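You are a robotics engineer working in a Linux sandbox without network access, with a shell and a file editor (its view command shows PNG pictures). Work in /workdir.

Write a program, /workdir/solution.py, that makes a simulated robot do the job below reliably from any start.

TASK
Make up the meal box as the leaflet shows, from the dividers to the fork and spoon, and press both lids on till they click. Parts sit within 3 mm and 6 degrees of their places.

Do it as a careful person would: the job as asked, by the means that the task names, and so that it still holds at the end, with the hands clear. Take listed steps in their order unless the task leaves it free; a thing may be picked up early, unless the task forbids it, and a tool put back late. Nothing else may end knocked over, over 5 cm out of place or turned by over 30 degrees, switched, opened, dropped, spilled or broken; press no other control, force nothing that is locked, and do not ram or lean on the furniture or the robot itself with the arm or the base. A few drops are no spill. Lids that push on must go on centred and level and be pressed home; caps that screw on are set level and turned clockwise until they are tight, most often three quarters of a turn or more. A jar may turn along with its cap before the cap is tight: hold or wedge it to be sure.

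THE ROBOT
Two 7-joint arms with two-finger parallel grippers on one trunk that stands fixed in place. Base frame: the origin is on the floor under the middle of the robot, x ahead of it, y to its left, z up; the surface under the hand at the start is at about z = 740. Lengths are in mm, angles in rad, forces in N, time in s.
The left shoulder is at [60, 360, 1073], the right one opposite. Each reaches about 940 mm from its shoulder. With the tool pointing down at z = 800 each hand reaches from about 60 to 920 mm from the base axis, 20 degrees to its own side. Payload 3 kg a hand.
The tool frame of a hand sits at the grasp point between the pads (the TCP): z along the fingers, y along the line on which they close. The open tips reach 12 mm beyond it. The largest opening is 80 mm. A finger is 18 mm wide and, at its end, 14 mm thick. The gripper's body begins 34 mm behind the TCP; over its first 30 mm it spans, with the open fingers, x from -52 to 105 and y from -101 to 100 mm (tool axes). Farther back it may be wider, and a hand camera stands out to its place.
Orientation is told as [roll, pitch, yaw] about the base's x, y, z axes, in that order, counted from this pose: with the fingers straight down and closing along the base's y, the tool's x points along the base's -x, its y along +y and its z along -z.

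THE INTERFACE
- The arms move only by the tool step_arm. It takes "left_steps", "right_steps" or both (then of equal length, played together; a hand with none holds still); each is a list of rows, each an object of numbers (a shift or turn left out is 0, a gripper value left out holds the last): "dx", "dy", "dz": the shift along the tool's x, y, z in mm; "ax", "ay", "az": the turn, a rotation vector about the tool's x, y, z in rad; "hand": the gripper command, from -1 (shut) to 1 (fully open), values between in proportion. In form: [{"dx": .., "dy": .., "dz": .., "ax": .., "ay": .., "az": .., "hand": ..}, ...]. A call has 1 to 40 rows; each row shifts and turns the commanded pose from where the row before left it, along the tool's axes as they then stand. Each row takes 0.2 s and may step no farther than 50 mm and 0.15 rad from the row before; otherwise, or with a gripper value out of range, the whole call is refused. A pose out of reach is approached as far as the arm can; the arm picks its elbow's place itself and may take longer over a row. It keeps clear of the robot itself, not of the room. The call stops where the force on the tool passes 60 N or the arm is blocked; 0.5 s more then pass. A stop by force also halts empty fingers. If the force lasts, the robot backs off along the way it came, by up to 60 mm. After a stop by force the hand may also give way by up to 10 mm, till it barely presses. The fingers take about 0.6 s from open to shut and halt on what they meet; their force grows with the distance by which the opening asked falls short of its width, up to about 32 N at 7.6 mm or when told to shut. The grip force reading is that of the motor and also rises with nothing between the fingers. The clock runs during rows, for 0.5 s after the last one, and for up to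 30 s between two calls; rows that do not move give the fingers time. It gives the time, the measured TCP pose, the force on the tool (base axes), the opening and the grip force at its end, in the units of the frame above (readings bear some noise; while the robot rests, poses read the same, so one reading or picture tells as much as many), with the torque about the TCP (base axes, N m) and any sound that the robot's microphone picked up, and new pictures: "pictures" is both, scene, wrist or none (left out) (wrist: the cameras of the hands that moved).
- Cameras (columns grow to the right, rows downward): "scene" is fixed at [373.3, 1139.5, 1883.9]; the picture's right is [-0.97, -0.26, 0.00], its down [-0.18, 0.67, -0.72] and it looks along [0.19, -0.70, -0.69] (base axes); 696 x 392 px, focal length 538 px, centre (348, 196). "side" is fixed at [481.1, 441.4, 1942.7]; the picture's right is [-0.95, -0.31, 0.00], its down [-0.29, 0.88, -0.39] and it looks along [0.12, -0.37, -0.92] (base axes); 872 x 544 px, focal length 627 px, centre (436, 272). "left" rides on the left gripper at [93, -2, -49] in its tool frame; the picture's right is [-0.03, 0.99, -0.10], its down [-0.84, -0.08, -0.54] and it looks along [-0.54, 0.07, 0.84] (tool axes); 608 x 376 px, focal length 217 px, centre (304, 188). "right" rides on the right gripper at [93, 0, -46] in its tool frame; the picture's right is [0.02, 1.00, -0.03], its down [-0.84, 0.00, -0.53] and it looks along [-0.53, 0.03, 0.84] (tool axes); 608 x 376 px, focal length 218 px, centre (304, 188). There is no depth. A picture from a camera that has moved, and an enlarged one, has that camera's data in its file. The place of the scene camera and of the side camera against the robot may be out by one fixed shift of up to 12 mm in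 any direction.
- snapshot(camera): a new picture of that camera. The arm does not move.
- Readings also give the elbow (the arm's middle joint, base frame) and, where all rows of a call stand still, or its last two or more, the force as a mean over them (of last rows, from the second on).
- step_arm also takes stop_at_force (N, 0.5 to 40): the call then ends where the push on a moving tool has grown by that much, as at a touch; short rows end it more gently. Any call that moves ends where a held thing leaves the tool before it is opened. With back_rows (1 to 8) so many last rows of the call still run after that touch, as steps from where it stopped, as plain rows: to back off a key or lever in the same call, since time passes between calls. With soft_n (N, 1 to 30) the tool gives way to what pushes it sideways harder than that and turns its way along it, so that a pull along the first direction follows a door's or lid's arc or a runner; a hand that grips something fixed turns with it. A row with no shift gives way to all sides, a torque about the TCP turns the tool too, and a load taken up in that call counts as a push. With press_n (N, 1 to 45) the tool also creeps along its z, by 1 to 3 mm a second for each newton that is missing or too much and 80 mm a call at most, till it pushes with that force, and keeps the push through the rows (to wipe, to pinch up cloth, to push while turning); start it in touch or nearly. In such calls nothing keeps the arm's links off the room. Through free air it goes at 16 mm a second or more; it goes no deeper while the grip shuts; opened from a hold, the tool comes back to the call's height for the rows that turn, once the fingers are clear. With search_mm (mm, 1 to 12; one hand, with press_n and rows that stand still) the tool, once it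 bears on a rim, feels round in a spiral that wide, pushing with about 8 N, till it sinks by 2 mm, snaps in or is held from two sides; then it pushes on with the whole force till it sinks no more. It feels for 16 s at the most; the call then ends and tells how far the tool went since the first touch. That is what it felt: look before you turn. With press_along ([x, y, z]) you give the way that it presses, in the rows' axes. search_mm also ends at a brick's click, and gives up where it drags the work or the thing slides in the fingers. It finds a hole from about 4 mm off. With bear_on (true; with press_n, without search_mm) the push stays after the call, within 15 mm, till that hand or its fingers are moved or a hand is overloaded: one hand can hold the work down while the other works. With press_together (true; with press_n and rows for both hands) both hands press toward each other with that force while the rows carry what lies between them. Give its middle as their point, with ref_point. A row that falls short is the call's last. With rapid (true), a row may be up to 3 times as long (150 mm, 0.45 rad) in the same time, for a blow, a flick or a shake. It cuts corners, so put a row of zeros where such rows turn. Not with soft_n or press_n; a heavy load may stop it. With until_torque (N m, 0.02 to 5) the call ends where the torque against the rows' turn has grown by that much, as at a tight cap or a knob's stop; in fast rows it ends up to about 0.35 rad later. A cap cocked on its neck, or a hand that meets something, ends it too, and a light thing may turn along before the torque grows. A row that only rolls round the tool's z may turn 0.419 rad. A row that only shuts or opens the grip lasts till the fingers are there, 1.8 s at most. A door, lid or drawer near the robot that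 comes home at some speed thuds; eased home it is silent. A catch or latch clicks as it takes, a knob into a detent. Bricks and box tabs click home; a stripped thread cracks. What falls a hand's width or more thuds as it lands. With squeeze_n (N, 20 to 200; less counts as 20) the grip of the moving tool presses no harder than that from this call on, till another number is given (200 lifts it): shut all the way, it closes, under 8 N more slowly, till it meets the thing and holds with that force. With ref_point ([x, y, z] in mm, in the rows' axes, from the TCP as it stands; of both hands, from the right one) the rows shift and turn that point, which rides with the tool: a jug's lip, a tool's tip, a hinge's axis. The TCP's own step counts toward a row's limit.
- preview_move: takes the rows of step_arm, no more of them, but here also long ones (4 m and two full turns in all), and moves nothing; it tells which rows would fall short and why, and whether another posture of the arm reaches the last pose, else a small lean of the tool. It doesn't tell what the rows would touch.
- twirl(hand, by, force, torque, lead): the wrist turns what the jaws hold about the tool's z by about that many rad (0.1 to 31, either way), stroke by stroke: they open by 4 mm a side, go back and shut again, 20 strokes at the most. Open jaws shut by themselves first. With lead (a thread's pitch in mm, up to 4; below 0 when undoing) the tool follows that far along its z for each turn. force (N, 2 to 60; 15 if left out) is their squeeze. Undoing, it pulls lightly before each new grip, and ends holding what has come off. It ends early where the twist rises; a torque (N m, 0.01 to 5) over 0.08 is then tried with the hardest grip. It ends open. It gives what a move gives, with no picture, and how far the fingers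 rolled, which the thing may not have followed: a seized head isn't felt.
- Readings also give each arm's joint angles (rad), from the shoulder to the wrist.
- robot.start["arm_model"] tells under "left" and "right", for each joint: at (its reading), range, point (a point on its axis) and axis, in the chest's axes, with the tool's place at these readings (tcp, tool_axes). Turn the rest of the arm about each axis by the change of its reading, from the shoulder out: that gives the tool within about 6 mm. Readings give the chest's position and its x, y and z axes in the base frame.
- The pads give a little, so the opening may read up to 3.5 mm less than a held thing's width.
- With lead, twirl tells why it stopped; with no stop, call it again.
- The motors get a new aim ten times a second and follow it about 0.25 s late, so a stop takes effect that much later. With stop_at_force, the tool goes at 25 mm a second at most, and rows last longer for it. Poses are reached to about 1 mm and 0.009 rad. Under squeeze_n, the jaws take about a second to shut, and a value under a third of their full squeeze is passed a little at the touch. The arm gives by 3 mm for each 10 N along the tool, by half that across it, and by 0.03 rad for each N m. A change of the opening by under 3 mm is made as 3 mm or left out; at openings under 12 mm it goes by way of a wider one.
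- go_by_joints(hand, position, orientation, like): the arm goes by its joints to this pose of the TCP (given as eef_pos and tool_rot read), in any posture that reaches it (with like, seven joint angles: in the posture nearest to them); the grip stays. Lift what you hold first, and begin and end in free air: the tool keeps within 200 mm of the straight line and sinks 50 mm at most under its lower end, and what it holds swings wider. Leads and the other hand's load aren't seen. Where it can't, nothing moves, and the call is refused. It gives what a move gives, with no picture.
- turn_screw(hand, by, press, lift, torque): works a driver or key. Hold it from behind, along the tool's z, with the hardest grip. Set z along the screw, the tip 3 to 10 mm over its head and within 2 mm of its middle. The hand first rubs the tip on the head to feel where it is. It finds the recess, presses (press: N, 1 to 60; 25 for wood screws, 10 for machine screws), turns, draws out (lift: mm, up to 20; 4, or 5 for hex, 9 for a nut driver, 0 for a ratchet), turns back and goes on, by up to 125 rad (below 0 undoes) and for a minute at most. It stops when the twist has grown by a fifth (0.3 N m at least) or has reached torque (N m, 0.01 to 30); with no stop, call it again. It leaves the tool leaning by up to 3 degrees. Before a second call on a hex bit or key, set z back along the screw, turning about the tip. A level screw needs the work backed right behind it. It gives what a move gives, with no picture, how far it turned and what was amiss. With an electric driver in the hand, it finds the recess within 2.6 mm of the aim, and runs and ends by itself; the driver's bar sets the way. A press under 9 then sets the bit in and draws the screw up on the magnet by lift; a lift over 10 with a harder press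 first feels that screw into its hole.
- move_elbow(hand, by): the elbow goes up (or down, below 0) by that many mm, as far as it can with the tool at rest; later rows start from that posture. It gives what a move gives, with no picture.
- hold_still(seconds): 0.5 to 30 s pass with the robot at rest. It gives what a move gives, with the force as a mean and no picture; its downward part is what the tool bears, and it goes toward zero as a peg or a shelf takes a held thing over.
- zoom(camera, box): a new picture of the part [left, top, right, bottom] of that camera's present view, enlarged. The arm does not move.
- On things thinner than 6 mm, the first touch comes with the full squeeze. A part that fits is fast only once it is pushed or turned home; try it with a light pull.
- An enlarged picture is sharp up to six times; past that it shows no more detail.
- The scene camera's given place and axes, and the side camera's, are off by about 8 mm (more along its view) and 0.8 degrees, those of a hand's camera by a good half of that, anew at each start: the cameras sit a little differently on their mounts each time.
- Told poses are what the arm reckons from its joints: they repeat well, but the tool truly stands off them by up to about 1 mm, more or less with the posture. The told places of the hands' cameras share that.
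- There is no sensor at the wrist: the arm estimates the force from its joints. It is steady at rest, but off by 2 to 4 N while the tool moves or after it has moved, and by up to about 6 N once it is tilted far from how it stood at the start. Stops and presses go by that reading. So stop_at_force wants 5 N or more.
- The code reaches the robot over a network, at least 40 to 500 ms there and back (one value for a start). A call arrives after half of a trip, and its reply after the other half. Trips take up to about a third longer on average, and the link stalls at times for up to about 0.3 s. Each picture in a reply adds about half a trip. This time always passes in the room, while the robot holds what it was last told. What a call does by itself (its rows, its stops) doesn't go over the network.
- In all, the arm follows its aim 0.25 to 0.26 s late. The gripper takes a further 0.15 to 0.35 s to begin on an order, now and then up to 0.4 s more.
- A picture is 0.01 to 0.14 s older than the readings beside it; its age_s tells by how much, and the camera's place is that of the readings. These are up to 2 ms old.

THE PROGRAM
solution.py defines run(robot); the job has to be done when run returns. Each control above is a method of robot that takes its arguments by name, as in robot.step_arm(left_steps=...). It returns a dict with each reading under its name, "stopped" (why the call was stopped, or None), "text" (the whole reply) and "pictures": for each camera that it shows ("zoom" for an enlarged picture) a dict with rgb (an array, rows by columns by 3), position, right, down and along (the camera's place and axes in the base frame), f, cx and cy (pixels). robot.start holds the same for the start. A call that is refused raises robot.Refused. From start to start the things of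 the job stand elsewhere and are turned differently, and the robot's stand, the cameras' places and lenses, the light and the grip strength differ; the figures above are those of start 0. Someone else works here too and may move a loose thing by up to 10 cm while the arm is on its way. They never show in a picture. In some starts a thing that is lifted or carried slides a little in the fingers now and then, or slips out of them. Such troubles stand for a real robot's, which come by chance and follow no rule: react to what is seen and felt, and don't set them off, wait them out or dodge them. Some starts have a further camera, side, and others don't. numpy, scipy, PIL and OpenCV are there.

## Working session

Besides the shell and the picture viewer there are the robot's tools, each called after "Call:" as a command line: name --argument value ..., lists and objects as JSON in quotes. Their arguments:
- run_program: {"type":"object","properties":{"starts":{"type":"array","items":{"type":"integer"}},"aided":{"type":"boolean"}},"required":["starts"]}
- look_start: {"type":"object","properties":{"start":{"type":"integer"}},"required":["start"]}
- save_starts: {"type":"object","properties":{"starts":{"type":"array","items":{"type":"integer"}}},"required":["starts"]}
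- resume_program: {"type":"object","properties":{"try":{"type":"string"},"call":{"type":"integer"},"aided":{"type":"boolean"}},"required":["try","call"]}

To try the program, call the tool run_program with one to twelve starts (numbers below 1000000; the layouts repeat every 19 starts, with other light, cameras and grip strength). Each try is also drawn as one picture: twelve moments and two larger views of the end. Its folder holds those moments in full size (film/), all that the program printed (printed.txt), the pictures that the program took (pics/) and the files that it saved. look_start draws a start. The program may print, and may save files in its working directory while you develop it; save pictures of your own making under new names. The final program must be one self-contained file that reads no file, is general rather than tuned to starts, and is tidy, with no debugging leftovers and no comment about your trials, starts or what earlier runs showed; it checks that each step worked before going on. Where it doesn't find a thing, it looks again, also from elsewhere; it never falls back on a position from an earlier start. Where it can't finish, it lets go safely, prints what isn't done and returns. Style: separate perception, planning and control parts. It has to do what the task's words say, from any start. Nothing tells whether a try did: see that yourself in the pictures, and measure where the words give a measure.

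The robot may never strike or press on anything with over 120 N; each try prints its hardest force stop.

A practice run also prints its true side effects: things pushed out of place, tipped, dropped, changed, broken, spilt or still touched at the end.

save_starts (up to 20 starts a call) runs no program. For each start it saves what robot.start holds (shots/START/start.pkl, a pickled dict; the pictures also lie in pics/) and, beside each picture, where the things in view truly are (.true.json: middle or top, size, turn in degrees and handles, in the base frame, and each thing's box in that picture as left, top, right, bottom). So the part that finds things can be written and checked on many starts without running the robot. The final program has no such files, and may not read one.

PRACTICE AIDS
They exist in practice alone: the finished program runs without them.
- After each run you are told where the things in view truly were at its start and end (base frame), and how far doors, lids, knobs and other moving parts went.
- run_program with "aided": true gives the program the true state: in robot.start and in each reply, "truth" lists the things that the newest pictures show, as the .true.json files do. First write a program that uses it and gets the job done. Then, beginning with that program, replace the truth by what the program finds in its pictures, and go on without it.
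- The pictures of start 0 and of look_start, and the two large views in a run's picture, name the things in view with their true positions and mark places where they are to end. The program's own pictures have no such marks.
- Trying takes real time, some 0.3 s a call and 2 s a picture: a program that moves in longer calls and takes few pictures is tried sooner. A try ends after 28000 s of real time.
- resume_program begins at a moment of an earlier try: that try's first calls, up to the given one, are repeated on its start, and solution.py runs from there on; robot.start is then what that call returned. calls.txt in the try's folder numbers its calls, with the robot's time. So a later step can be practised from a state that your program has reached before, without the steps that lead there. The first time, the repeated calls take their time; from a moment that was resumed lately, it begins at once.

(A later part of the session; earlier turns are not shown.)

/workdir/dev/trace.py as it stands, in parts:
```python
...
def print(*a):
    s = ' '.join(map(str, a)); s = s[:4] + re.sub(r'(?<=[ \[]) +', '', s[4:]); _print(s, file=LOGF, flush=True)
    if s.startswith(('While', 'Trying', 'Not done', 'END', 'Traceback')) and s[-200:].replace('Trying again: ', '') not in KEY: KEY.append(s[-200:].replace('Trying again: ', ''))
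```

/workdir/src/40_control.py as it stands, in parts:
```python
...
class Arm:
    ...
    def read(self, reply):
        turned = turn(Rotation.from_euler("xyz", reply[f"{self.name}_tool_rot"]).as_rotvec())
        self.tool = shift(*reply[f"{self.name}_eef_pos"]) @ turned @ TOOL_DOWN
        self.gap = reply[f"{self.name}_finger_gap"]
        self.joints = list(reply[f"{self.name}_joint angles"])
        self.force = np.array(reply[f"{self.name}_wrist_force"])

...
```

```bash
cd /workdir && awk '/^def colour_maps/{s=1} /^def level_map/{s=0} /^def match\(/{s=1} /^def fit\(/{s=0} /^class World/{exit} !s' src/20_perception.py
```

```text
# ======================================================================================
# Perception: things, pictures, and fitting the one to the other
# ======================================================================================

@dataclass(eq=False)
class Thing:
    kind: Kind
    pose: np.ndarray                    # in the base frame, or in the tool frame of its holder
    scale: float = 1.0
    holder: str = None
    lost: bool = False                  # whether it has left this pose and has to be searched for

    def frame(self, tools=None):
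        """Takes nominal shape points to the base frame."""
        parent = tools[self.holder] if self.holder else np.eye(4)
        return parent @ self.pose @ np.diag([self.scale] * 3 + [1.0])

    @property
    def middle(self):
        return apply(self.pose, self.scale * (self.kind.body.low + self.kind.body.high) / 2)

    @property
    def radius(self):
        return self.scale * norm(self.kind.body.high - self.kind.body.low) / 2

    @property
    def skin(self):
        return apply(self.pose, self.scale * self.kind.body.skin)


def hand_things(hand, gap):
    fingers = [Thing(FINGER, turn(Z * angle) @ shift(y=gap / 2), holder=hand) for angle in (0, np.pi)]
    return fingers + [Thing(PALM, np.eye(4), holder=hand)]


@dataclass(eq=False)
class Mount:
    """Where a hand's camera sits in its tool frame: as told, and the error found by calibration."""
    told: np.ndarray
    error: np.ndarray = field(default_factory=lambda: np.zeros(6))

    @property
    def pose(self):
        return self.told @ nudge(self.error)


@dataclass(eq=False)
class View:
    """A picture from a hand's camera, with the state of both hands when it was taken."""
    rgb: np.ndarray
    focal: float
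    centre: np.ndarray
    hand: str
    mount: Mount
    tools: dict
    gaps: dict

    @property
    def camera(self):
        return self.tools[self.hand] @ self.mount.pose

    @property
    def hands(self):
        return [thing for hand, gap in self.gaps.items() for thing in hand_things(hand, gap)]

    @property
    def fingers(self):
        return hand_things(self.hand, self.gaps[self.hand])[:2]

    def pixels(self, points):
        """Where points given in the camera's frame fall in the picture."""
        return self.centre + self.focal * points[:, :2] / points[:, 2:]

    def shows(self, pixels, margin=5):
        return ((pixels > margin) & (pixels < np.array(self.rgb.shape[1::-1]) - 1 - margin)).all(1)

    def uncovered(self, things):
        """A mask of the pixels that neither the hands nor these things cover."""
        mask = np.ones(self.rgb.shape[:2], np.uint8)
        for thing in self.hands + list(things):
            to_camera = inv(self.camera) @ thing.frame(self.tools)
            for piece in (thing.kind.opaque or thing.kind.body).pieces:
                corners = in_front(apply(to_camera, piece))
                if len(corners) and not (thing.kind is PALM and thing.holder == self.hand and piece[:, 0].min() > 0):
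                    cv2.fillConvexPoly(mask, cv2.convexHull(self.pixels(corners).astype(np.int32)), 0)
        return cv2.erode(mask, np.ones((5, 5), np.uint8))


def in_front(corners, depth=8.0):
    """The part of a convex piece that lies before the camera."""
    front, back = corners[corners[:, 2] >= depth], corners[corners[:, 2] < depth]
    if not len(front) or not len(back):
        return front
    t = (front[:, None, 2:] - depth) / (front[:, None, 2:] - back[None, :, 2:])
    return np.vstack([front, (front[:, None] * (1 - t) + back[None] * t).reshape(-1, 3)])


# ---- Colours and the first search ----------------------------------------------------

def level_map(views, images, masks, corner, shape, grain):
    """The mean of the views' images on a level grid, and how well each cell is seen."""
    total, seen = np.zeros((2, *shape), np.float32)
    for view, image, mask in zip(views, images, masks):
        lens = np.array([[view.focal, 0, view.centre[0]], [0, view.focal, view.centre[1]], [0, 0, 1]])
        mapping = lens @ inv(view.camera)[:3] @ np.c_[np.r_[Y * grain, 0], np.r_[X * grain, 0], np.r_[corner, 1]]
        depth = np.add.outer(mapping[2, 1] * np.arange(shape[0], dtype=np.float32),
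                             mapping[2, 0] * np.arange(shape[1], dtype=np.float32) + mapping[2, 2])
        value, weight = (cv2.warpPerspective(layer, mapping, shape[::-1], flags=cv2.WARP_INVERSE_MAP | cv2.INTER_LINEAR)
                         for layer in (image, mask))
        weight = weight * (depth > 30) / (1 + (depth / 400) ** 2)
        total += weight * value
        seen += weight
    return total / np.maximum(seen, 1e-6), seen


def spot(kind, scale, views, window, feet, known=(), count=3):
    """Likely places of a kind on each of its faces, best first. Window: x and y ranges; feet: the range of its foot's z."""
    pattern, grain = kind.pattern, kind.pattern.grain
    probes = np.vstack([pattern.on, pattern.off]) * scale
    weights = np.r_[np.full(len(pattern.on), 1 / len(pattern.on)), np.full(len(pattern.off), -1 / len(pattern.off))]
    span = norm(probes[:, :2], axis=1).max()
    yaws = np.arange(0, 2 * np.pi / kind.folds, 1.5 * grain / span) if kind.folds else [0.0]
    heights = np.concatenate([apply(face, probes)[:, 2] for face in kind.faces])
    pad = 2 * span + 20
    corner = np.array([window[0][0] - pad, window[1][0] - pad, feet[0] + heights.min() - grain])
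    size = (np.array([window[0][1] + pad, window[1][1] + pad, feet[1] + heights.max() + 3 * grain]) - corner) / grain
    size = tuple(int(n) for n in size)
    images, masks = [colour_maps(view)[pattern.colour] for view in views], [view.uncovered(known) for view in views]
    levels = [level_map(views, images, masks, corner + Z * grain * k, size[:2], grain) for k in range(size[2])]
    volume = np.stack([(mean * seen + 0.05) / (seen + 0.15) for mean, seen in levels], -1)
    strides = np.array([size[1] * size[2], size[2], 1])
    edge = int(pad / grain)
    places = []
    for face in kind.faces:
        anchor = apply(face, probes[0])
        low, high = ((np.array(feet) + anchor[2] - corner[2]) / grain).round().astype(int)
        cells = np.argwhere(volume[edge:-edge, edge:-edge, low:high + 1] > 0.35) + (edge, edge, low)
        turns = [turn(Z * yaw) @ shift(*-anchor) @ face for yaw in yaws]
        offsets = [(apply(pose, probes) / grain).round().astype(int) @ strides for pose in turns]
        scores = np.array([volume.ravel()[(cells @ strides)[:, None] + offset] @ weights for offset in offsets])
        found = []
        for cell in np.argsort(-scores.max(0))[:400]:
            best = scores[:, cell].argmax()
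            thing = Thing(kind, shift(*(corner + grain * cells[cell])) @ turns[best], scale)
            if len(found) < count and all(norm(thing.middle - other.middle) > 25 for _, other in found):
                found.append((scores[best, cell], thing))
        places += found
    return sorted(places, key=lambda place: -place[0])


# ---- Outlines and their fit ----------------------------------------------------------

# For each tone: what is added to red, green and blue before taking their logarithms, and its measure from these.
TONES = {"dark": (100, lambda r, g, b: -0.67 * (r + g + b)),
         "light": (10, lambda r, g, b: 0.33 * (r + g + b)),
         "shade": (10, lambda r, g, b: -0.5 * (r + g)),
         "red": (10, lambda r, g, b: np.maximum(r - g, 0)),
         "orange": (10, lambda r, g, b: np.maximum(np.minimum(1.5 * (r - g), g - b), 0.2)),
         "green": (10, lambda r, g, b: np.maximum(g - np.maximum(r, b), -0.03)),
         "white": (10, lambda r, g, b: 0.5 * g + 0.8 * b),
         "yellow": (10, lambda r, g, b: 0.2 * r + 1.1 * g - 0.8 * b),
         "any": (10, lambda r, g, b: 0.3 * g + b - 0.4 * r)}
# The things before which an outline of a tone does not stand out.
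CAMOUFLAGE = {"dark": (POT, LID, FINGER), "red": DIVIDERS, "orange": (STEW,), "green": CUTLERY}


def silhouette(view, pieces, overlap, spacing=5.0):
    """Points along the outline of convex pieces (camera frame), and its outward normals in the picture."""
    starts, ends, first = [], [], [0]
    for corners in filter(len, map(in_front, pieces)):
        ring = corners[cv2.convexHull(view.pixels(corners).astype(np.float32), returnPoints=False)[:, 0]]
        starts.append(ring)
        ends.append(np.roll(ring, -1, axis=0))
        first.append(first[-1] + len(ring))
    if not starts:
        return np.zeros((0, 3)), np.zeros((0, 2))
    a, b = np.vstack(starts), np.vstack(ends)
    sides = view.pixels(b) - view.pixels(a)
    lengths = norm(sides, axis=1) + 1e-9
    normals = sides[:, ::-1] * (1, -1) / lengths[:, None]
    run = np.r_[0, np.cumsum(lengths)]
    stations = np.arange(spacing / 2, run[-1], spacing)
    side = np.searchsorted(run, stations) - 1
    t = (stations - run[side]) / lengths[side]
    t = (t * a[side, 2] / (t * a[side, 2] + (1 - t) * b[side, 2]))[:, None]
    points = a[side] * (1 - t) + b[side] * t
    keep = view.shows(view.pixels(points))
    points, side = points[keep], side[keep]
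    beside = view.pixels(points) + normals[side] * (-0.01 if overlap else 1.5)
    outside = np.maximum.reduceat(beside @ normals.T - (view.pixels(a) * normals).sum(1), first[:-1], axis=1) > 0
    keep = ~outside.any(1) if overlap else outside.all(1)
    return points[keep], normals[side[keep]]


def unhidden(view, points, tone, others):
    """Which outline points (camera frame) are neither hidden by another thing nor camouflaged."""
    clear = np.ones(len(points), bool)
    rays = points / norm(points, axis=1, keepdims=True)
    camera = view.camera
    for other in others:
        to_other = inv(other.frame(view.tools)) @ camera
        body = other.kind.opaque or other.kind.body
        middle = apply(inv(to_other), (body.low + body.high) / 2)
        near = clear & (middle @ middle - (rays @ middle) ** 2 < (other.radius + 2) ** 2)
        if near.any():
            ends = points[near] + rays[near] * (300 if other.kind in CAMOUFLAGE.get(tone, ()) else -3)
            clear[near] = ~body.hides(to_other[:3, 3], apply(to_other, ends), 0.8)
    return clear


def find_edges(view, pixels, normals, tone, reach):
    """How far along each normal the tone falls off, and by how much."""
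    steps = np.arange(-reach - 3, reach + 4.0)
    profile = 0.0
    for aside in (-1.5, 0, 1.5):
        at = pixels[:, None] + steps[:, None] * normals[:, None] + aside * (normals[:, ::-1] * (-1, 1))[:, None]
        profile = profile + cv2.remap(view.rgb, at.astype(np.float32), None, cv2.INTER_LINEAR,
                                      borderMode=cv2.BORDER_REPLICATE) / 3
    offset, measure = TONES[tone]
    level = measure(*np.moveaxis(np.log(profile + offset), -1, 0))
    drop = (level[:, 1:-5] + level[:, 2:-4] - level[:, 4:-2] - level[:, 5:-1]) / 2
    if tone == "any":
        drop = np.minimum(np.abs(drop), 0.2 + 0.1 * np.abs(drop))
    rows = np.arange(len(pixels))
    best = np.argmax(drop * np.exp(-0.5 * (steps[3:-3] / reach) ** 2), axis=1)
    window = profile[rows[:, None], best[:, None] + np.arange(7)]
    slope = np.maximum((np.diff(window, axis=1) * (window[:, 5] - window[:, 1])[:, None]).sum(2), 0) ** 2 + 1e-9
    return steps[3:-3][best] + slope @ (np.arange(6) - 2.5) / slope.sum(1), drop[rows, best]


@dataclass
class Match:
    """A thing's visible outline in one view, against the edges found near it."""
    points: np.ndarray
    normals: np.ndarray
    offsets: np.ndarray
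    weights: np.ndarray
    hits: np.ndarray


def fit(leeways, views, others, reaches, mounts=(), sizing=False, carriers=None):
    """Moves things until their outlines lie on the edges in the views.

    leeways gives each thing's expected error: shifts and turns along its axes, or its holder's; carriers tells which
    things also go along with another of them. The errors of the given camera mounts (for which the fingers serve as
    well) and the things' size can be fitted along with them.
    Returns, for each thing, a row (outline points on an edge, outline points in sight) for each view.
    """
    drifts = view_drifts(views, next((thing.holder for thing in leeways if thing.holder), None))
    spreads = {**leeways, **{key: [size] * 3 for key, size in drifts.values()},
               **{mount: [3, 3, 8, 0.006, 0.006, 0.006] for mount in mounts}, "size": [0.05 if sizing else 1e-6]}
    limits = np.cumsum([0] + [len(spread) for spread in spreads.values()])
    slots = {key: np.arange(a, b) for key, a, b in zip(spreads, limits, limits[1:])}
    stiffness = 1 / np.concatenate(list(spreads.values())) ** 2
    state = np.zeros(limits[-1])
    for mount in mounts:
        state[slots[mount]] = mount.error
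    begun = {thing: (thing.pose, thing.scale) for thing in leeways}
    movers = {thing: [thing] + ([carriers[thing]] if thing in (carriers or ()) else []) for thing in leeways}
    pivots = {t: np.eye(4) if t.holder else shift(*(t.middle - t.pose[:3, 3])) @ t.pose for t in leeways}
    tally = {thing: np.zeros((len(views), 2)) for thing in leeways}
    for reach in reaches:
        normal, pull = np.diag(stiffness), -stiffness * state
        for index, view in enumerate(views):
            drift = drifts[view][0]
            for thing in list(leeways) + (view.fingers if view.mount in mounts else []):
                found = match(view, thing, others, reach, state[slots[drift]] * (thing.holder != view.hand))
                points, depth = found.points, found.points[:, 2:]
                slope = view.focal / depth * np.c_[found.normals, -(found.normals * points[:, :2] / depth).sum(1)]
                columns = {drift: slope} if thing.holder != view.hand else {}
                if view.mount in mounts:
                    columns[view.mount] = -np.c_[slope, np.cross(points, slope)]
                if thing in leeways:
                    tally[thing][index] = found.hits.sum(), len(points)
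                    origin = (inv(view.camera) @ thing.frame(view.tools))[:3, 3]
                    columns["size"] = ((points - origin) * slope).sum(1, keepdims=True)
                for mover in movers.get(thing, ()):
                    to_pivot = inv(view.tools.get(mover.holder, np.eye(4)) @ pivots[mover]) @ view.camera
                    levers, turned = apply(to_pivot, points) - state[slots[mover][:3]], slope @ to_pivot[:3, :3].T
                    columns[mover] = np.c_[turned, np.cross(levers, turned)]
                used, rows = np.concatenate([slots[key] for key in columns]), np.hstack(list(columns.values()))
                normal[np.ix_(used, used)] += rows.T @ (found.weights[:, None] * rows)
                pull[used] += rows.T @ (found.weights * found.offsets)
        state += np.linalg.solve(normal, pull)
        for thing, (pose, scale) in begun.items():
            for mover in movers[thing]:
                pose = pivots[mover] @ nudge(state[slots[mover]]) @ inv(pivots[mover]) @ pose
            thing.pose, thing.scale = pose, scale * (1 + state[-1])
        for mount in mounts:
            mount.error = state[slots[mount]]
    return tally


def quality(tally):
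    """The share of an outline that lies on edges; low where little of it is in sight."""
    hits, seen = np.reshape(tally, (-1, 2)).sum(0)
    return hits / (seen + 5)


# ---- What is known of the table ------------------------------------------------------

COARSE = (7, 5, 4, 3, 2, 1.5, 1, 0.7)           # how far from an outline its edges are sought, round by round
FINE = (3, 2, 1.5, 1, 0.7, 0.7)
SURE, LIKELY = 0.85, 0.6                        # the merit from which on a find is believed: at once, at a second look
PLAY = (1, 1, 0.3, 0.005, 0.005, 0.02)          # the leeway of a part in the box against the box


def leeway(thing):
    """How far the thing's pose may be off: shifts and turns."""
    if thing.holder:
        return 5, 0.1, 5, 0.02, 0.15, 0.02
    if thing.kind is BOX:
        return 10, 10, 1e-3, 1e-6, 1e-6, 0.2
    on_edge = thing.kind in (LONG, SHORT, LID) and tilt(thing.pose) < 0.7
    return 10, 10, 10, 0.015 if on_edge else 0.2, 0.2, 0.2


def refine(thing, views, others, reaches=COARSE):
    return fit({thing: leeway(thing)}, views, others, reaches)[thing]


def refine_from(thing, poses, views, others, enough=0.75, reaches=COARSE):
    """Fits the thing from several first guesses, keeps the best fit and returns its quality."""
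    best, best_pose = -1.0, None
    for pose in poses:
        thing.pose = pose
        merit = quality(refine(thing, views, others, reaches))
        if merit > best + 0.02:
            best, best_pose = merit, thing.pose
        if best > enough:
            break
    thing.pose = best_pose
    return best


def refine_lengthwise(thing, views, others):
    """Fits an oblong thing anew from the place along its length that suits the views best; returns the quality."""
    others = [other for other in others if other is not thing]

    def merit(pose):
        found = [match(view, replace(thing, pose=pose), others, 1.0) for view in views]
        return quality([(each.hits.sum(), len(each.hits)) for each in found])

    length = min(70, thing.kind.body.high[0])
    best = max((thing.pose @ shift(x) for x in np.arange(-length, length, 1.0)), key=merit)
    return refine_from(thing, [thing.pose, best], views, others, enough=1, reaches=FINE[1:])


def pad_contrasts(view, shifts):
    """For each shift of the camera, how much the outline of its own hand's pads runs from dark to light."""
    light = np.log(cv2.GaussianBlur(view.rgb.mean(2, dtype=np.float32), (0, 0), view.focal / 200) + 30)
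    pads = [apply(inv(view.camera) @ finger.frame(view.tools), PAD) for finger in view.fingers]
    points, normals = silhouette(view, pads, False, view.focal / 40)
    pixels = view.pixels((points - shifts[:, None]).reshape(-1, 3)).reshape(len(shifts), -1, 2)
    inside, outside = (cv2.remap(light, np.float32(pixels + side * normals * view.focal / 70), None, cv2.INTER_LINEAR,
                                 borderMode=cv2.BORDER_REPLICATE) for side in (-1, 1))
    return np.clip(outside - inside, -0.2, 0.2).mean(1)


def align_on_fingers(mount, views):
    """Finds roughly where a camera sits, from its views of its own hand's pads; returns whether these bear it out."""
    mount.error, trials = np.zeros(6), []
    shifts = grid(np.arange(-15, 16, 1.5), np.arange(-15, 16, 1.5), np.arange(-27, 28, 1.5))
    contrasts = sum(pad_contrasts(view, shifts) for view in views)
    for _ in range(4):
        guess = shifts[contrasts.argmax()]
        contrasts[norm(shifts - guess, axis=1) < 4] = -np.inf
        mount.error = np.r_[guess, 0, 0, 0]
        fit({}, views, [], (2, 2, 1.5, 1, 1), [mount])
        hits = np.concatenate([match(view, finger, [], 0.7).hits for view in views for finger in view.fingers])
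        trials.append((quality((hits.sum(), len(hits))), mount.error))
    merit, mount.error = max(trials, key=lambda trial: trial[0])
    return merit > 0.55


def tilted_guesses(thing):
    """The thing's pose, and the same as if it lay on a board's edge."""
    angle = min(0.25, 12 / thing.radius)
    axes = [sign * thing.pose[:3, k] for k in (1, 0) if leeway(thing)[3 + k] > 0.1 for sign in (1, -1)]
    return [thing.pose] + [about(thing.middle, turn(axis * angle)) @ thing.pose for axis in axes]


def beyond_edge(brightness):
    """The cells of a map that lie beyond the table's near edge: the straight line where it gets bright."""
    rows, columns = np.indices(brightness.shape)
    rise = np.clip(np.roll(brightness, -2, axis=0) - np.roll(brightness, 2, axis=0), -0.15, 0.15)
    rise[:2] = rise[-2:] = 0
    best, top = -np.inf, None
    for slope in np.arange(-0.6, 0.6, 0.005):
        line = np.round(rows + slope * columns).astype(int) + columns.max()
        votes = np.bincount(line.ravel(), rise.ravel())
        if votes.max() > best:
            best, top = votes.max(), np.uint8(line > votes.argmax())
    return top


def find_oblongs(pictures, half_sizes):
    """The corners of like-turned oblongs with sharp sides in level pictures, each given as brightness and where it is seen."""
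    seen = np.array([cv2.erode(np.uint8(mask), np.ones((5, 5))) for _, mask in pictures])
    slopes = seen * [(cv2.Sobel(light, -1, 1, 0) + 1j * cv2.Sobel(light, -1, 0, 1)) / 8 for light, _ in pictures]
    heading = np.angle((ramp(abs(slopes), 0.03, 0.06) * np.exp(4j * np.angle(slopes))).sum()) / 4
    slopes, (height, width) = slopes * np.exp(-1j * heading), seen.shape[1:]
    squaring = cv2.getRotationMatrix2D((width / 2, height / 2), np.degrees(heading), 1)
    sides = []
    for across, along in ((slopes.real, slopes.imag), (slopes.imag, slopes.real)):
        edges = sum(cv2.dilate(layer, np.ones((2, 2))) for layer in ramp(abs(across) - abs(along), 0.02, 0.045))
        sides.append(cv2.warpAffine((edges + 0.0035) / (seen.sum(0) + 0.01), squaring, (width, height)).clip(0.05, 1))
    best, spans = np.zeros((height, width)), np.zeros((height, width, 2))
    for x, y in itertools.product(half_sizes, repeat=2):
        upright, level = cv2.blur(sides[0], (1, 2 * y + 1)), cv2.blur(sides[1], (2 * x + 1, 1))
        score = (np.roll(upright, x, 1) * np.roll(upright, -x, 1) * np.roll(level, y, 0) * np.roll(level, -y, 0)) ** 0.25
        spans[score > best] = x, y
        best = np.maximum(best, score)
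    while best.max() > 0.56:
        row, column = divmod(int(best.argmax()), width)
        corners = (column, row) + spans[row, column] * [(1, 1), (1, -1), (-1, -1), (-1, 1)]
        yield cv2.transform(corners[None], cv2.invertAffineTransform(squaring))[0, :, ::-1]
        cv2.circle(best, (column, row), int(1.5 * max(half_sizes)), 0, -1)
```

```bash
cd /workdir && awk '/^def rib_grips/{s=1} /^def plan_route/{s=0} /^def with_finger_room/{s=1} s' src/30_planning.py
```

```text
def rib_grips(scale):
    """Grips on a pair of the long divider's ribs: these let the tool lean across it while a board's slot holds it."""
    found = []
    for x, side, way, lean in itertools.product((RIB_X, -RIB_X), (1, -1), (1, -1), np.arange(2, 8) / 10):
        y = side * (1.4 + (4.3 + 4.5 * np.cos(lean) + 8.2 * np.sin(lean)) / scale)
        found += pinches(scale, [(x, y, 10, 10, 4)], [way * np.pi / 2], [side * way * lean])
    return found


def cradles(scale, yaws):
    """Holds that spare the thin pot: the fingers stop just short of its narrow foot, and it wedges as they rise."""
    found = pinches(scale, [(0, 0, 1.5, 2 * POT_R, 0)], yaws, both_ways(0.12))
    return [replace(grip, gap=grip.width + 0.2 - 2 * POT_TAPER * (scale * POT_Z - grip.tool[2, 3] + PAD_TOP))
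            for grip in found]


def both_ways(*values):
    return [0.0] + [sign * value for value in values for sign in (1, -1)]


@functools.lru_cache(maxsize=None)
def grips(kind, scale):
    """All the ways to hold a kind, cheapest first."""
    along, across = (0, np.pi), (np.pi / 2, -np.pi / 2)
    if kind in DIVIDERS:
        spots = [(x, 0, tips, 2.8, abs(x) / 20 + extra) for tips, extra in ((12, 0), (15.5, 3))
                 for x in (both_ways(10, 50, 68) if kind is LONG else both_ways(14, 28))]
        found = pinches(scale, spots, along, both_ways(0.15, 0.3, 0.45, 0.6), both_ways(0.07, 0.14, 0.22, 0.3, 0.4))
        for side in (1, -1):
            spots = [(x, -side * DIVIDER_Z / 2, -3.5 if kind is LONG else -2, DIVIDER_Z, abs(x) / 20)
                     for x in (both_ways(12, 50, 70) if kind is LONG else both_ways(25, 38))]
            found += pinches(scale, spots, along, both_ways(0.15, 0.3, 0.45), flip=side * np.pi / 2)
            ribs = [(x, -side * DIVIDER_Z / 2, 1, 10, 4) for x in (RIB_X, -RIB_X) if kind is LONG]
            found += pinches(scale, ribs, across, both_ways(*np.arange(1, 9) / 10), flip=side * np.pi / 2)
    elif kind in (RICE, STEW):
        spots = [(0, y, 30.5, 2 * TUB_X, abs(y) / 3) for y in both_ways(10, 20)]
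        found = pinches(scale, spots, across, both_ways(0.12, 0.25))
    elif kind is POT:
        found = pinches(scale, [(0, 0, 16, 2 * POT_R, 20), (0, 0, 22, 2 * POT_R, 22)], ROUND_ABOUT, both_ways(0.12, 0.25))
        found += cradles(scale, ROUND_ABOUT)
    elif kind is CAP:
        found = pinches(scale, [(0, 0, 3, 2 * CAP_R, 0), (0, 0, 5.5, 2 * CAP_R, 3)], ROUND_ABOUT, both_ways(0.12, 0.25))
    elif kind in CUTLERY:
        spots = [(6, 0, 4.3, 7.5, 0), (-4, 0, 4.2, 8.4, 1), (-14, 0, 3.2, 9.4, 2), (-22, 0, 2.2, 10.2, 4), (-30, 0, 1.1, 11.3, 6),
                 (-38, 0, 0, 12, 7), (-46, 0, -1, 12.6, 8), (-58, 0, -2.3, 13.5, 9), (-70, 0, -3.2, 14, 11)]
        shallow = [(x, y, tips + 2, width, cost + 3) for x, y, tips, width, cost in spots]
        found = pinches(scale, spots, along, both_ways(0.15, 0.3, 0.45), both_ways(0.07, 0.15))
        found += pinches(scale, shallow, along, both_ways(0.15, 0.3, 0.45))
        spots = [(-58, 0, -8.5, 13.3, 1), (-46, 0, -9.5, 12.6, 0), (-30, 0, -10.5, 11.3, 3)]
        found += pinches(scale, spots, along, both_ways(0.15, 0.3, 0.45, 0.6), flip=np.pi)
    elif kind is LID:
        spots = [(x, 0, 39, 2 * HANDLE_Y, abs(x) / 2.5) for x in both_ways(8, 16)]
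        found = pinches(scale, spots, along, both_ways(*np.arange(1, 9) / 10), both_ways(0.08, 0.16))
    else:
        sides = [(x, side * (BOX_Y - WALL / 2), 8, WALL, abs(x) / 20) for side in (1, -1) for x in both_ways(55)]
        ends = [(side * (BOX_X - WALL / 2), y, 8, WALL, abs(y) / 20) for side in (1, -1) for y in (8, 45, -45)]
        found = pinches(scale, sides, along, both_ways(0.2, 0.4)) + pinches(scale, ends, across, both_ways(0.2, 0.4))
    return sorted(found, key=lambda grip: grip.cost)


AWKWARD, HOPELESS = 30.0, 60.0      # the costs from which on a pose is better avoided, and of no use


def release_gap(width):
    """How far to open from a hold; from a narrow one the fingers would swing wider on their way to a smaller gap."""
    return max(16.5, width + 4.5)


def backed_off(pose, distance):
    return pose @ shift(z=-distance)


def likenesses(kind):
    """The turns after which a kind looks the same."""
    count = kind.folds or 24
    return [turn(Z * 2 * np.pi * k / count) for k in range(count)]


def strain(slack):
    """A cost that grows as an arm's reserve runs out."""
    return np.where(slack < 0, np.inf, 0.15 * np.maximum(20 - slack, 0))


def crowding(room):
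    return 0.7 * max(6 - room, 0) + 3 * max(1.5 - room, 0)


def work_slack(reach, poses):
    """The arm's least reserve at work poses and on the way up from them."""
    return np.minimum.reduce([reach.slack(p) for p in (poses, raised(poses, 50), backed_off(poses, 35))])


@dataclass(eq=False)
class Pick:
    hand: str
    grip: Grip
    pose: np.ndarray
    opening: float
    cost: float


def snagging(world, pose, opening):
    """A cost for bringing the fingertips down near where they have met something before."""
    return sum(12 * ramp(norm((tip - snag)[:2]), 40, 10) for tip in fingertips(pose, opening) for snag in world.snags
               if tip[2] < snag[2] + 1)


def picks(world, reaches, thing, spread=8.0):
    """The best ways to take hold of a thing where it lies, for each hand."""
    choice = grips(thing.kind, thing.scale)
    if thing.kind is LONG and world.ground(apply(thing.frame(), grid((-RIB_X, RIB_X), (-5, 5), [0]))).min() > world.table:
        choice = choice + rib_grips(thing.scale)
    poses = thing.pose @ np.array([grip.tool for grip in choice])
    give = 1.5 + max(0.0, world.ground(thing.skin).min() - thing.skin[:, 2].min())      # the tips may touch the ground

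    def room_at(pose, gap):
        return clearance(world, apply(raised(pose, give), hand_skin(round(gap))), [thing], ground_weight=3)

    found = []
    for hand, reach in reaches.items():
        costs = np.array([grip.cost for grip in choice]) + strain(work_slack(reach, poses))
        costs[~from_above(poses)] = np.inf
        best = HOPELESS
        for index in np.argsort(costs, kind="stable")[:600]:
            if costs[index] > best + spread:
                break
            grip, pose = choice[index], poses[index]
            options = []
            for play, extra in ((12, 0), (6, 2)):
                opening = round(min(80, grip.width + play + 40 * grip.roll))
                room = min(room_at(pose, opening), room_at(backed_off(pose, 15), opening), room_at(pose, grip.width) + 1)
                options.append((costs[index] + extra + crowding(room), room, opening))
                if room > 2:
                    break
            cost, room, opening = min(options)
            snags = snagging(world, pose, opening)
            if room > -1.5 and snags < 40:
                found.append(Pick(hand, grip, pose, opening, cost + snags))
                best = min(best, cost + snags)
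    return found


def placing(world, reach, thing, hold, width, goal):
    """The cheapest way to set a thing, with the tool at hold in its frame, down at goal: cost and the thing's pose."""
    options = [(np.inf, goal)]
    for like in likenesses(thing.kind):
        pose = goal @ like @ hold
        cost = float(strain(work_slack(reach, pose)))
        if cost < min(cost for cost, _ in options) + 1 and from_above(pose):
            cost += crowding(clearance(world, apply(pose, hand_skin(round(width))), [thing]))
            options.append((cost + 0.2 * abs(reach.split(pose)[3]), goal @ like))
    return min(options, key=lambda option: option[0])


def hands_apart(change, gap, opening):
    """How near the hands come as one moves in to this change from the other's tool, and the other draws back."""
    poses = change, backed_off(change, 25), shift(z=25) @ change
    skin = np.vstack([apply(pose, hand_skin(round(opening))[::2]) for pose in poses])
    return min(part.kind.body.distance(apply(inv(part.pose), skin), 15) for part in hand_things(None, gap))


def plan_meeting(world, giver, taker, change):
    """Cost and pose for the giving tool, high between the arms, with the taking tool at this change from it."""
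    wrist_to_wrist = apply(change, -WRIST * Z) + WRIST * Z
    facing = turn(swing(wrist_to_wrist / norm(wrist_to_wrist), taker.side * Y))
    place = at_height(shift(*((giver.shoulder + taker.shoulder) / 2 + 450 * X)), world.table + 270)
    poses = np.array([place @ turn(Y * angle) @ facing for angle in ROUND_ABOUT])
    costs = sum(strain(reach.slack(tools) - 90) + 4 * (1 - tools[:, :3, 2] @ (0.3, 0, -0.95)) + 0.5 * (1 + tools[:, 0, 0])
                for reach, tools in ((giver, poses), (taker, poses @ change)))
    return costs.min(), poses[costs.argmin()]


def plan_hand_over(world, giver, taker, thing, hold, width, goal):
    """How to pass a thing, held with the tool at hold in its frame, on its way to goal: cost, new grip, giver's pose."""
    best = HOPELESS, None, None
    for grip in grips(thing.kind, thing.scale):
        if grip.roll > 0.01 or not from_above(grip.tool) or grip.cost > best[0]:
            continue
        change = inv(hold) @ grip.tool
        room = hands_apart(change, width + 12, min(80, grip.width + 16))
        if room > 6:
            cost, pose = plan_meeting(world, giver, taker, change)
            cost += grip.cost + 15 - room
            if cost < best[0]:
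                passing_back = np.inf if from_above(hold) else HOPELESS / 2
                cost += min(placing(world, taker, thing, grip.tool, grip.width, goal)[0], passing_back)
                best = min(best, (cost, grip, pose), key=lambda option: option[0])
    return best


def plan_transfer(world, reaches, thing, goal):
    """The best pick from which the thing can be set down at goal, by the same hand if possible; or None."""
    options = sorted(picks(world, reaches, thing), key=lambda pick: pick.cost)
    best, best_cost, known = None, 1.5 * HOPELESS, {}
    for pick in options:
        if pick.cost > best_cost:
            break
        hold = pick.grip.settled
        key = pick.hand, tuple(hold[2].round(2) if not thing.kind.folds else hold.round(2).ravel())
        if key not in known:
            known[key] = placing(world, reaches[pick.hand], thing, hold, pick.grip.width, goal)[0]
        cost = pick.cost + known[key] + 0.2 * abs(reaches[pick.hand].split(pick.pose)[3])
        if cost < best_cost and known[key] < HOPELESS:
            best, best_cost = pick, cost
    if best or thing.kind not in DIVIDERS + CUTLERY:
        return best
    for pick in options[:16]:
        giver, taker = sorted(reaches.values(), key=lambda reach: reach is not reaches[pick.hand])
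        cost, grip, _ = plan_hand_over(world, giver, taker, thing, pick.grip.settled, pick.grip.width, goal)
        if grip and pick.cost + cost < best_cost:
            best, best_cost = pick, pick.cost + cost
    return best


def plan_drag(world, reaches, thing, limit):
    """The least shift along its surface after which a flat thing can be picked up within a cost limit; or None."""
    best, best_cost, before, skin = None, limit, thing.pose, thing.skin + 3 * Z

    def hindrance(points):
        """The shares of the points that lie in the ground and off the table, and how far they reach into other things."""
        return np.array([np.mean(points[:, 2] < world.ground(points)), np.mean(world.top[world.cells(points)] == 0),
                         -clearance(world, points, [thing], ground_weight=0)])

    for distance, heading in itertools.product((15, 25, 50, 75, 110), ROUND_ABOUT):
        way = distance * apply(turn(Z * heading), X)
        growths = (hindrance(skin + share * way) - hindrance(skin) for share in np.linspace(1, 8 / distance, 6))
        if distance / 10 < best_cost and all(growth.max() < 0.01 for growth in growths):
            thing.pose = shift(*way) @ before
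            cost = distance / 10 + min((pick.cost for pick in picks(world, reaches, thing, 0)), default=np.inf)
            thing.pose = before
            if cost < best_cost:
                best, best_cost = shift(*way), cost
    return best


def plan_station(world, reaches, seats):
    """Where the box should stand so that each part (a key of seats) can be brought to its seat in it."""
    box = world.box
    free = world.top & (1 - world.boards)
    for thing in world.things:
        if thing is not box and not world.in_box(thing):
            corners = np.c_[world.cells(apply(thing.frame(), thing.kind.body.corners))[::-1]]
            cv2.fillConvexPoly(free, cv2.convexHull(corners.astype(np.int32)), 0)
    space = world.GRAIN * cv2.distanceTransform(free, cv2.DIST_L2, 5)
    rim = world.scale * np.vstack([border(BOX_X, BOX_Y, 0, 9), oblong(BOX_X, BOX_Y, 6, 0)])
    moves = grid(np.arange(-260, 61, 10), np.arange(-160, 161, 10), [0])
    stations, costs = [box.pose[None]], [[0.0]]
    for angle in np.arange(-18, 18) * np.pi / 18:
        pose = box.pose @ turn(Z * angle)
        room = space[world.cells(apply(pose, rim) + moves[:, None])].min(1)
        fits = room > 8
        stations.append(np.array([shift(*move) @ pose for move in moves[fits]]).reshape(-1, 4, 4))
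        costs.append(2 + 0.3 * abs(angle) + 0.004 * norm(moves[fits], axis=1) + 0.25 * np.maximum(30 - room[fits], 0))
    stations, costs = np.concatenate(stations), np.concatenate(costs)

    def effort(thing, seat):
        least = np.full(len(stations), 100.0)
        options = sorted(picks(world, reaches, thing), key=lambda pick: pick.cost)
        firsts = {pick.hand: pick for pick in reversed(options)}.values()
        plain = [grip for grip in grips(thing.kind, thing.scale) if from_above(grip.tool)][:24]
        likes = likenesses(thing.kind) if thing.kind.folds else [np.eye(4)]
        if not thing.kind.folds:
            options = [replace(pick, grip=grip) for pick in firsts for grip in plain if abs(grip.tool[0, 0]) > 0.99]
        elif options and not from_above(options[0].grip.tool):
            options = [replace(pick, hand=hand, grip=grip)
                       for grip in plain for pick in firsts for hand in reaches if hand != pick.hand]
        for pick, like in itertools.product(options[:40], likes):
            slack = work_slack(reaches[pick.hand], stations @ (seat @ like @ pick.grip.settled))
            least = np.minimum(least, pick.cost + strain(slack - 4))
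        return least

    costs[1:] += effort(box, np.eye(4))[1:]
    for thing, seat in seats.items():
        costs += effort(thing, seat)
    return stations[costs.argmin()]


# ---- Routes and viewpoints -----------------------------------------------------------

SAG = 16.0      # how far a load may slide down in the fingers unnoticed


def with_finger_room(world, thing, width, goal):
    """Where to let go of a held part: beside and over its goal, just enough for the fingers to open freely."""
    shut, opened = (apply(inv(thing.pose), hand_skin(round(gap))) for gap in (width, release_gap(width) + 2))
    if thing.kind is POT:
        return raised(goal, max(0, thing.scale * (RING_Z - FLOOR) + 1.5 - opened[:, 2].min()))
    if thing.kind not in CUTLERY:
        return goal

    def cost(offset):
        _, y, z = offset
        rooms = [clearance(world, apply(goal @ shift(*offset), skin), limit=limit)
                 for skin, limit in ((shut, 2.0), (opened, 0.8))]
        return abs(y) / 4 + z / 2 - 10 * sum(rooms)

    return goal @ shift(*min(grid([0], both_ways(*np.arange(0.5, 9.1, 0.5)), np.arange(2.5, 9)), key=cost))


def bearing_spots(thing):
    """The points of a thing (nominal size) by which fingertips can slide it as it lies without tipping it, best first."""
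    (_, on_side, upright), half_length = thing.pose[2, :3], thing.kind.body.high[0]
    if thing.kind in CUTLERY:
        return [(10 - half_length, 0, 4.5), (48, 0, 3)] if upright > 0 else [(6, 0, 7), (48, 0, 0.5), (-25, 0, 4.5)]
    if thing.kind in DIVIDERS and abs(on_side) > 0.7:
        return [(x, 1.4 * np.sign(on_side), DIVIDER_Z / 2) for x in both_ways(half_length - 15)]
    if thing.kind is LID:
        return sorted(border(70, 62, COVER_Z, 3), key=lambda point: apply(thing.frame(), point)[0])[:2]
    return []


def plan_poke(world, reach, thing, spots, yaws, now, change=np.eye(4)):
    """Cost and tool pose, turned little from now, for setting the shut fingertips on a spot and making a change there."""
    best_cost, best = np.inf, None
    for (rank, spot), pitch, yaw in itertools.product(enumerate(spots), both_ways(*np.arange(1, 7) * 0.15), yaws):
        pose = tool_pose(*apply(thing.frame(), spot) + TIP_R * Z, yaw, pitch=pitch)
        pose = pose @ shift(x=4.5 * np.sign(pose[2, 0].round(3)), z=TIP_R - TIP)
        cost = (6 * rank + strain(work_slack(reach, pose)) + 10 * abs(pitch)
                + 0.3 * abs(reach.split(pose)[3] - reach.split(now)[3]))
        if cost < best_cost:
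            skin = apply(raised(pose, -3), hand_skin(0))
            cost += crowding(clearance(world, np.vstack([skin, apply(change, skin)]), [thing]))
            if cost < best_cost:
                best_cost, best = cost, pose
    return best_cost, best
```

```bash
cd /workdir && awk 'length>120{print FILENAME":"FNR":"length": "$0}' src/*.py | sed 's/src\///' | cut -c1-190 | wc -l; awk 'length>120{print FILENAME":"FNR": "$0}' src/*.py | sed 's/src\///;s/_[a-z]*\.py//' | cut -c1-190; python3 - <<'E'
import ast,re,glob,collections
src=''.join(open(f).read() for f in sorted(glob.glob('/workdir/src/*.py')))
t=ast.parse(src); words=collections.Counter(re.findall(r'\w+',src))
for n in ast.walk(t):
    if isinstance(n,(ast.FunctionDef,ast.ClassDef)) and words[n.name]<2: print('unused',n.name)
    if isinstance(n,ast.Name) and isinstance(n.ctx,ast.Store) and words[n.id]<2: print('unused',n.id)
    if isinstance(n,ast.Attribute) and isinstance(n.ctx,ast.Store) and words[n.attr]<2: print('unused',n.attr)
    if isinstance(n,ast.FunctionDef):
        loads={m.id for m in ast.walk(n) if isinstance(m,ast.Name) and isinstance(m.ctx,ast.Load)}
        for a in n.args.args:
            if a.arg not in loads and a.arg!='self': print('unused arg',n.name,a.arg)
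        for m in ast.walk(n):
            if isinstance(m,ast.Name) and isinstance(m.ctx,ast.Store) and m.id not in loads and m.id!='_': print('unused local',n.name,m.id)
E
```

```text
39
10:236:                               np.vstack([grid((-9, 9), (0, 14.2), [-5]), grid((-10.5, 10.5), (2, 25), (-23, -36))])], 2.5),
20:144:     """Likely places of a kind on each of its faces, best first. Window: x and y ranges; feet: the range of its foot's z."""
20:453:     """The corners of like-turned oblongs with sharp sides in level pictures, each given as brightness and where it is seen."""
20:466:         score = (np.roll(upright, x, 1) * np.roll(upright, -x, 1) * np.roll(level, y, 0) * np.roll(level, -y, 0)) ** 0.25
20:477:     """The things on the table, the table's height, and maps of the table top, the boards on it and the blocks on these."""
20:536:         wood = cv2.morphologyEx(np.uint8(from_above("board", BOARD_Z) > 0.5) & self.top, cv2.MORPH_OPEN, np.ones((3, 3)))
20:553:             block = cv2.fillConvexPoly(np.zeros_like(self.boards), np.int32(np.c_[self.cells(corner[:2] + corners)[::-1]]), 1)
20:559:         return tuple(np.clip(np.round((points[..., k] - low) / self.GRAIN), 0, (high - low) // self.GRAIN - 1).astype(int)
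20:570:         poses = [at_height(levelled(thing.pose), self.table + height) @ face for face in thing.kind.faces for height in heights]
20:621:             self.move_box(at_height(levelled(max(turns, key=lambda pose: pose[:3, 0] @ before[:3, 0])), self.table), contents)
30:19:         """The least reserve (mm) of stretch, of wrist roll and of room by the resting hand at these poses; below 0: none."""
30:139:         found = pinches(scale, [(0, 0, 16, 2 * POT_R, 20), (0, 0, 22, 2 * POT_R, 22)], ROUND_ABOUT, both_ways(0.12, 0.25))
30:144:         spots = [(6, 0, 4.3, 7.5, 0), (-4, 0, 4.2, 8.4, 1), (-14, 0, 3.2, 9.4, 2), (-22, 0, 2.2, 10.2, 4), (-30, 0, 1.1, 11.3, 6),
30:211:     if thing.kind is LONG and world.ground(apply(thing.frame(), grid((-RIB_X, RIB_X), (-5, 5), [0]))).min() > world.table:
30:231:                 room = min(room_at(pose, opening), room_at(backed_off(pose, 15), opening), room_at(pose, grip.width) + 1)
30:268:     costs = sum(strain(reach.slack(tools) - 90) + 4 * (1 - tools[:, :3, 2] @ (0.3, 0, -0.95)) + 0.5 * (1 + tools[:, 0, 0])
30:274:     """How to pass a thing, held with the tool at hold in its frame, on its way to goal: cost, new grip, giver's pose."""
30:320:         """The shares of the points that lie in the ground and off the table, and how far they reach into other things."""
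30:395:         for vias in ([], [np.r_[a[:3], b[3:]]], [np.r_[b[:3], a[3:]]], [np.r_[inward[:3], a[3:]], np.r_[inward[:3], b[3:]]]):
30:413:         if other is not thing and not other.holder and norm(other.middle - thing.middle) < other.radius + thing.radius + 50:
30:420:     """Two tool poses, near this yaw, from which the hand's camera sees a thing (and the box it is in) from two sides."""
30:436:                 options.append((cost + 5 * (1 - sight_share(world, eye, thing)), pose, np.arctan2(sight[1], sight[2]), eye))
30:459:         apart = min(cdist(own[:, :2], busy[:, :2]).min() - 60, cdist(np.vstack([own[:, :2], own_line]), arm_line).min() - 190)
30:514:     """The points of a thing (nominal size) by which fingertips can slide it as it lies without tipping it, best first."""
30:526:     """Cost and tool pose, turned little from now, for setting the shut fingertips on a spot and making a change there."""
40:94:             rows[f"{arm.name}_steps"] = [dict(zip(("dx", "dy", "dz", "ax", "ay", "az"), difference(a, b).tolist()), **grip)
40:98:             reply = self.call("step_arm", **{key: value[first:first + self.ROWS] for key, value in rows.items()}, **options)
40:146:         """Creeps from where the tool truly is to a pose unless it meets something; returns how much of the way is left."""
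40:158:         """Bears straight down with this force and lifts off; what the robot's own push lacks is added by going deeper."""
40:181:         """Takes the fingers near a gap and leaves them slack: they go by whole millimetres and squeeze if asked for less."""
50:38: RETRY_OFFSETS = ((0, 0), (0, 0), (1.3, 0), (-1.3, 0), (0, 1.3), (0, -1.3), (1.5, 1.5), (-1.5, -1.5), (1.5, -1.5), (-1.5, 1.5))
50:95:         poses = {arm: shift(*offset) @ tool_pose(x, 30 + y * arm.reach.side, ROUGH_TABLE_Z + height, yaw * arm.reach.side,
50:104:         """Finds roughly how the cameras sit on the hands; returns the views of the fingers, or none if they did not serve."""
50:110:         aligned = [align_on_fingers(arm.mount, [view for view in views if view.hand == hand]) for hand, arm in self.arms.items()]
50:232:         arm.hold(thing, shift(*difference(arm.tool, pick.pose)[:3] * (1, 0, 1)) @ inv(pick.grip.settled), pick.grip.width)
50:380:         """Brings shut fingers over one of these spots of a thing; returns the arm and the pose in which they touch it."""
50:413:             self.slide(thing, change, bearing_spots(thing)[:1], bearing(thing.pose[:3, 1]) + np.array([0, np.pi]), depth)
50:424:         turns = [rotvec(pose @ like) for like in likenesses(thing.kind)] if thing.kind.folds else [swing(Z, pose[:3, 2])]
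50:486:         """Puts fork and spoon right, as work on the one may shift the other; returns True if both sat as they should."""
unused local work_on turned
```

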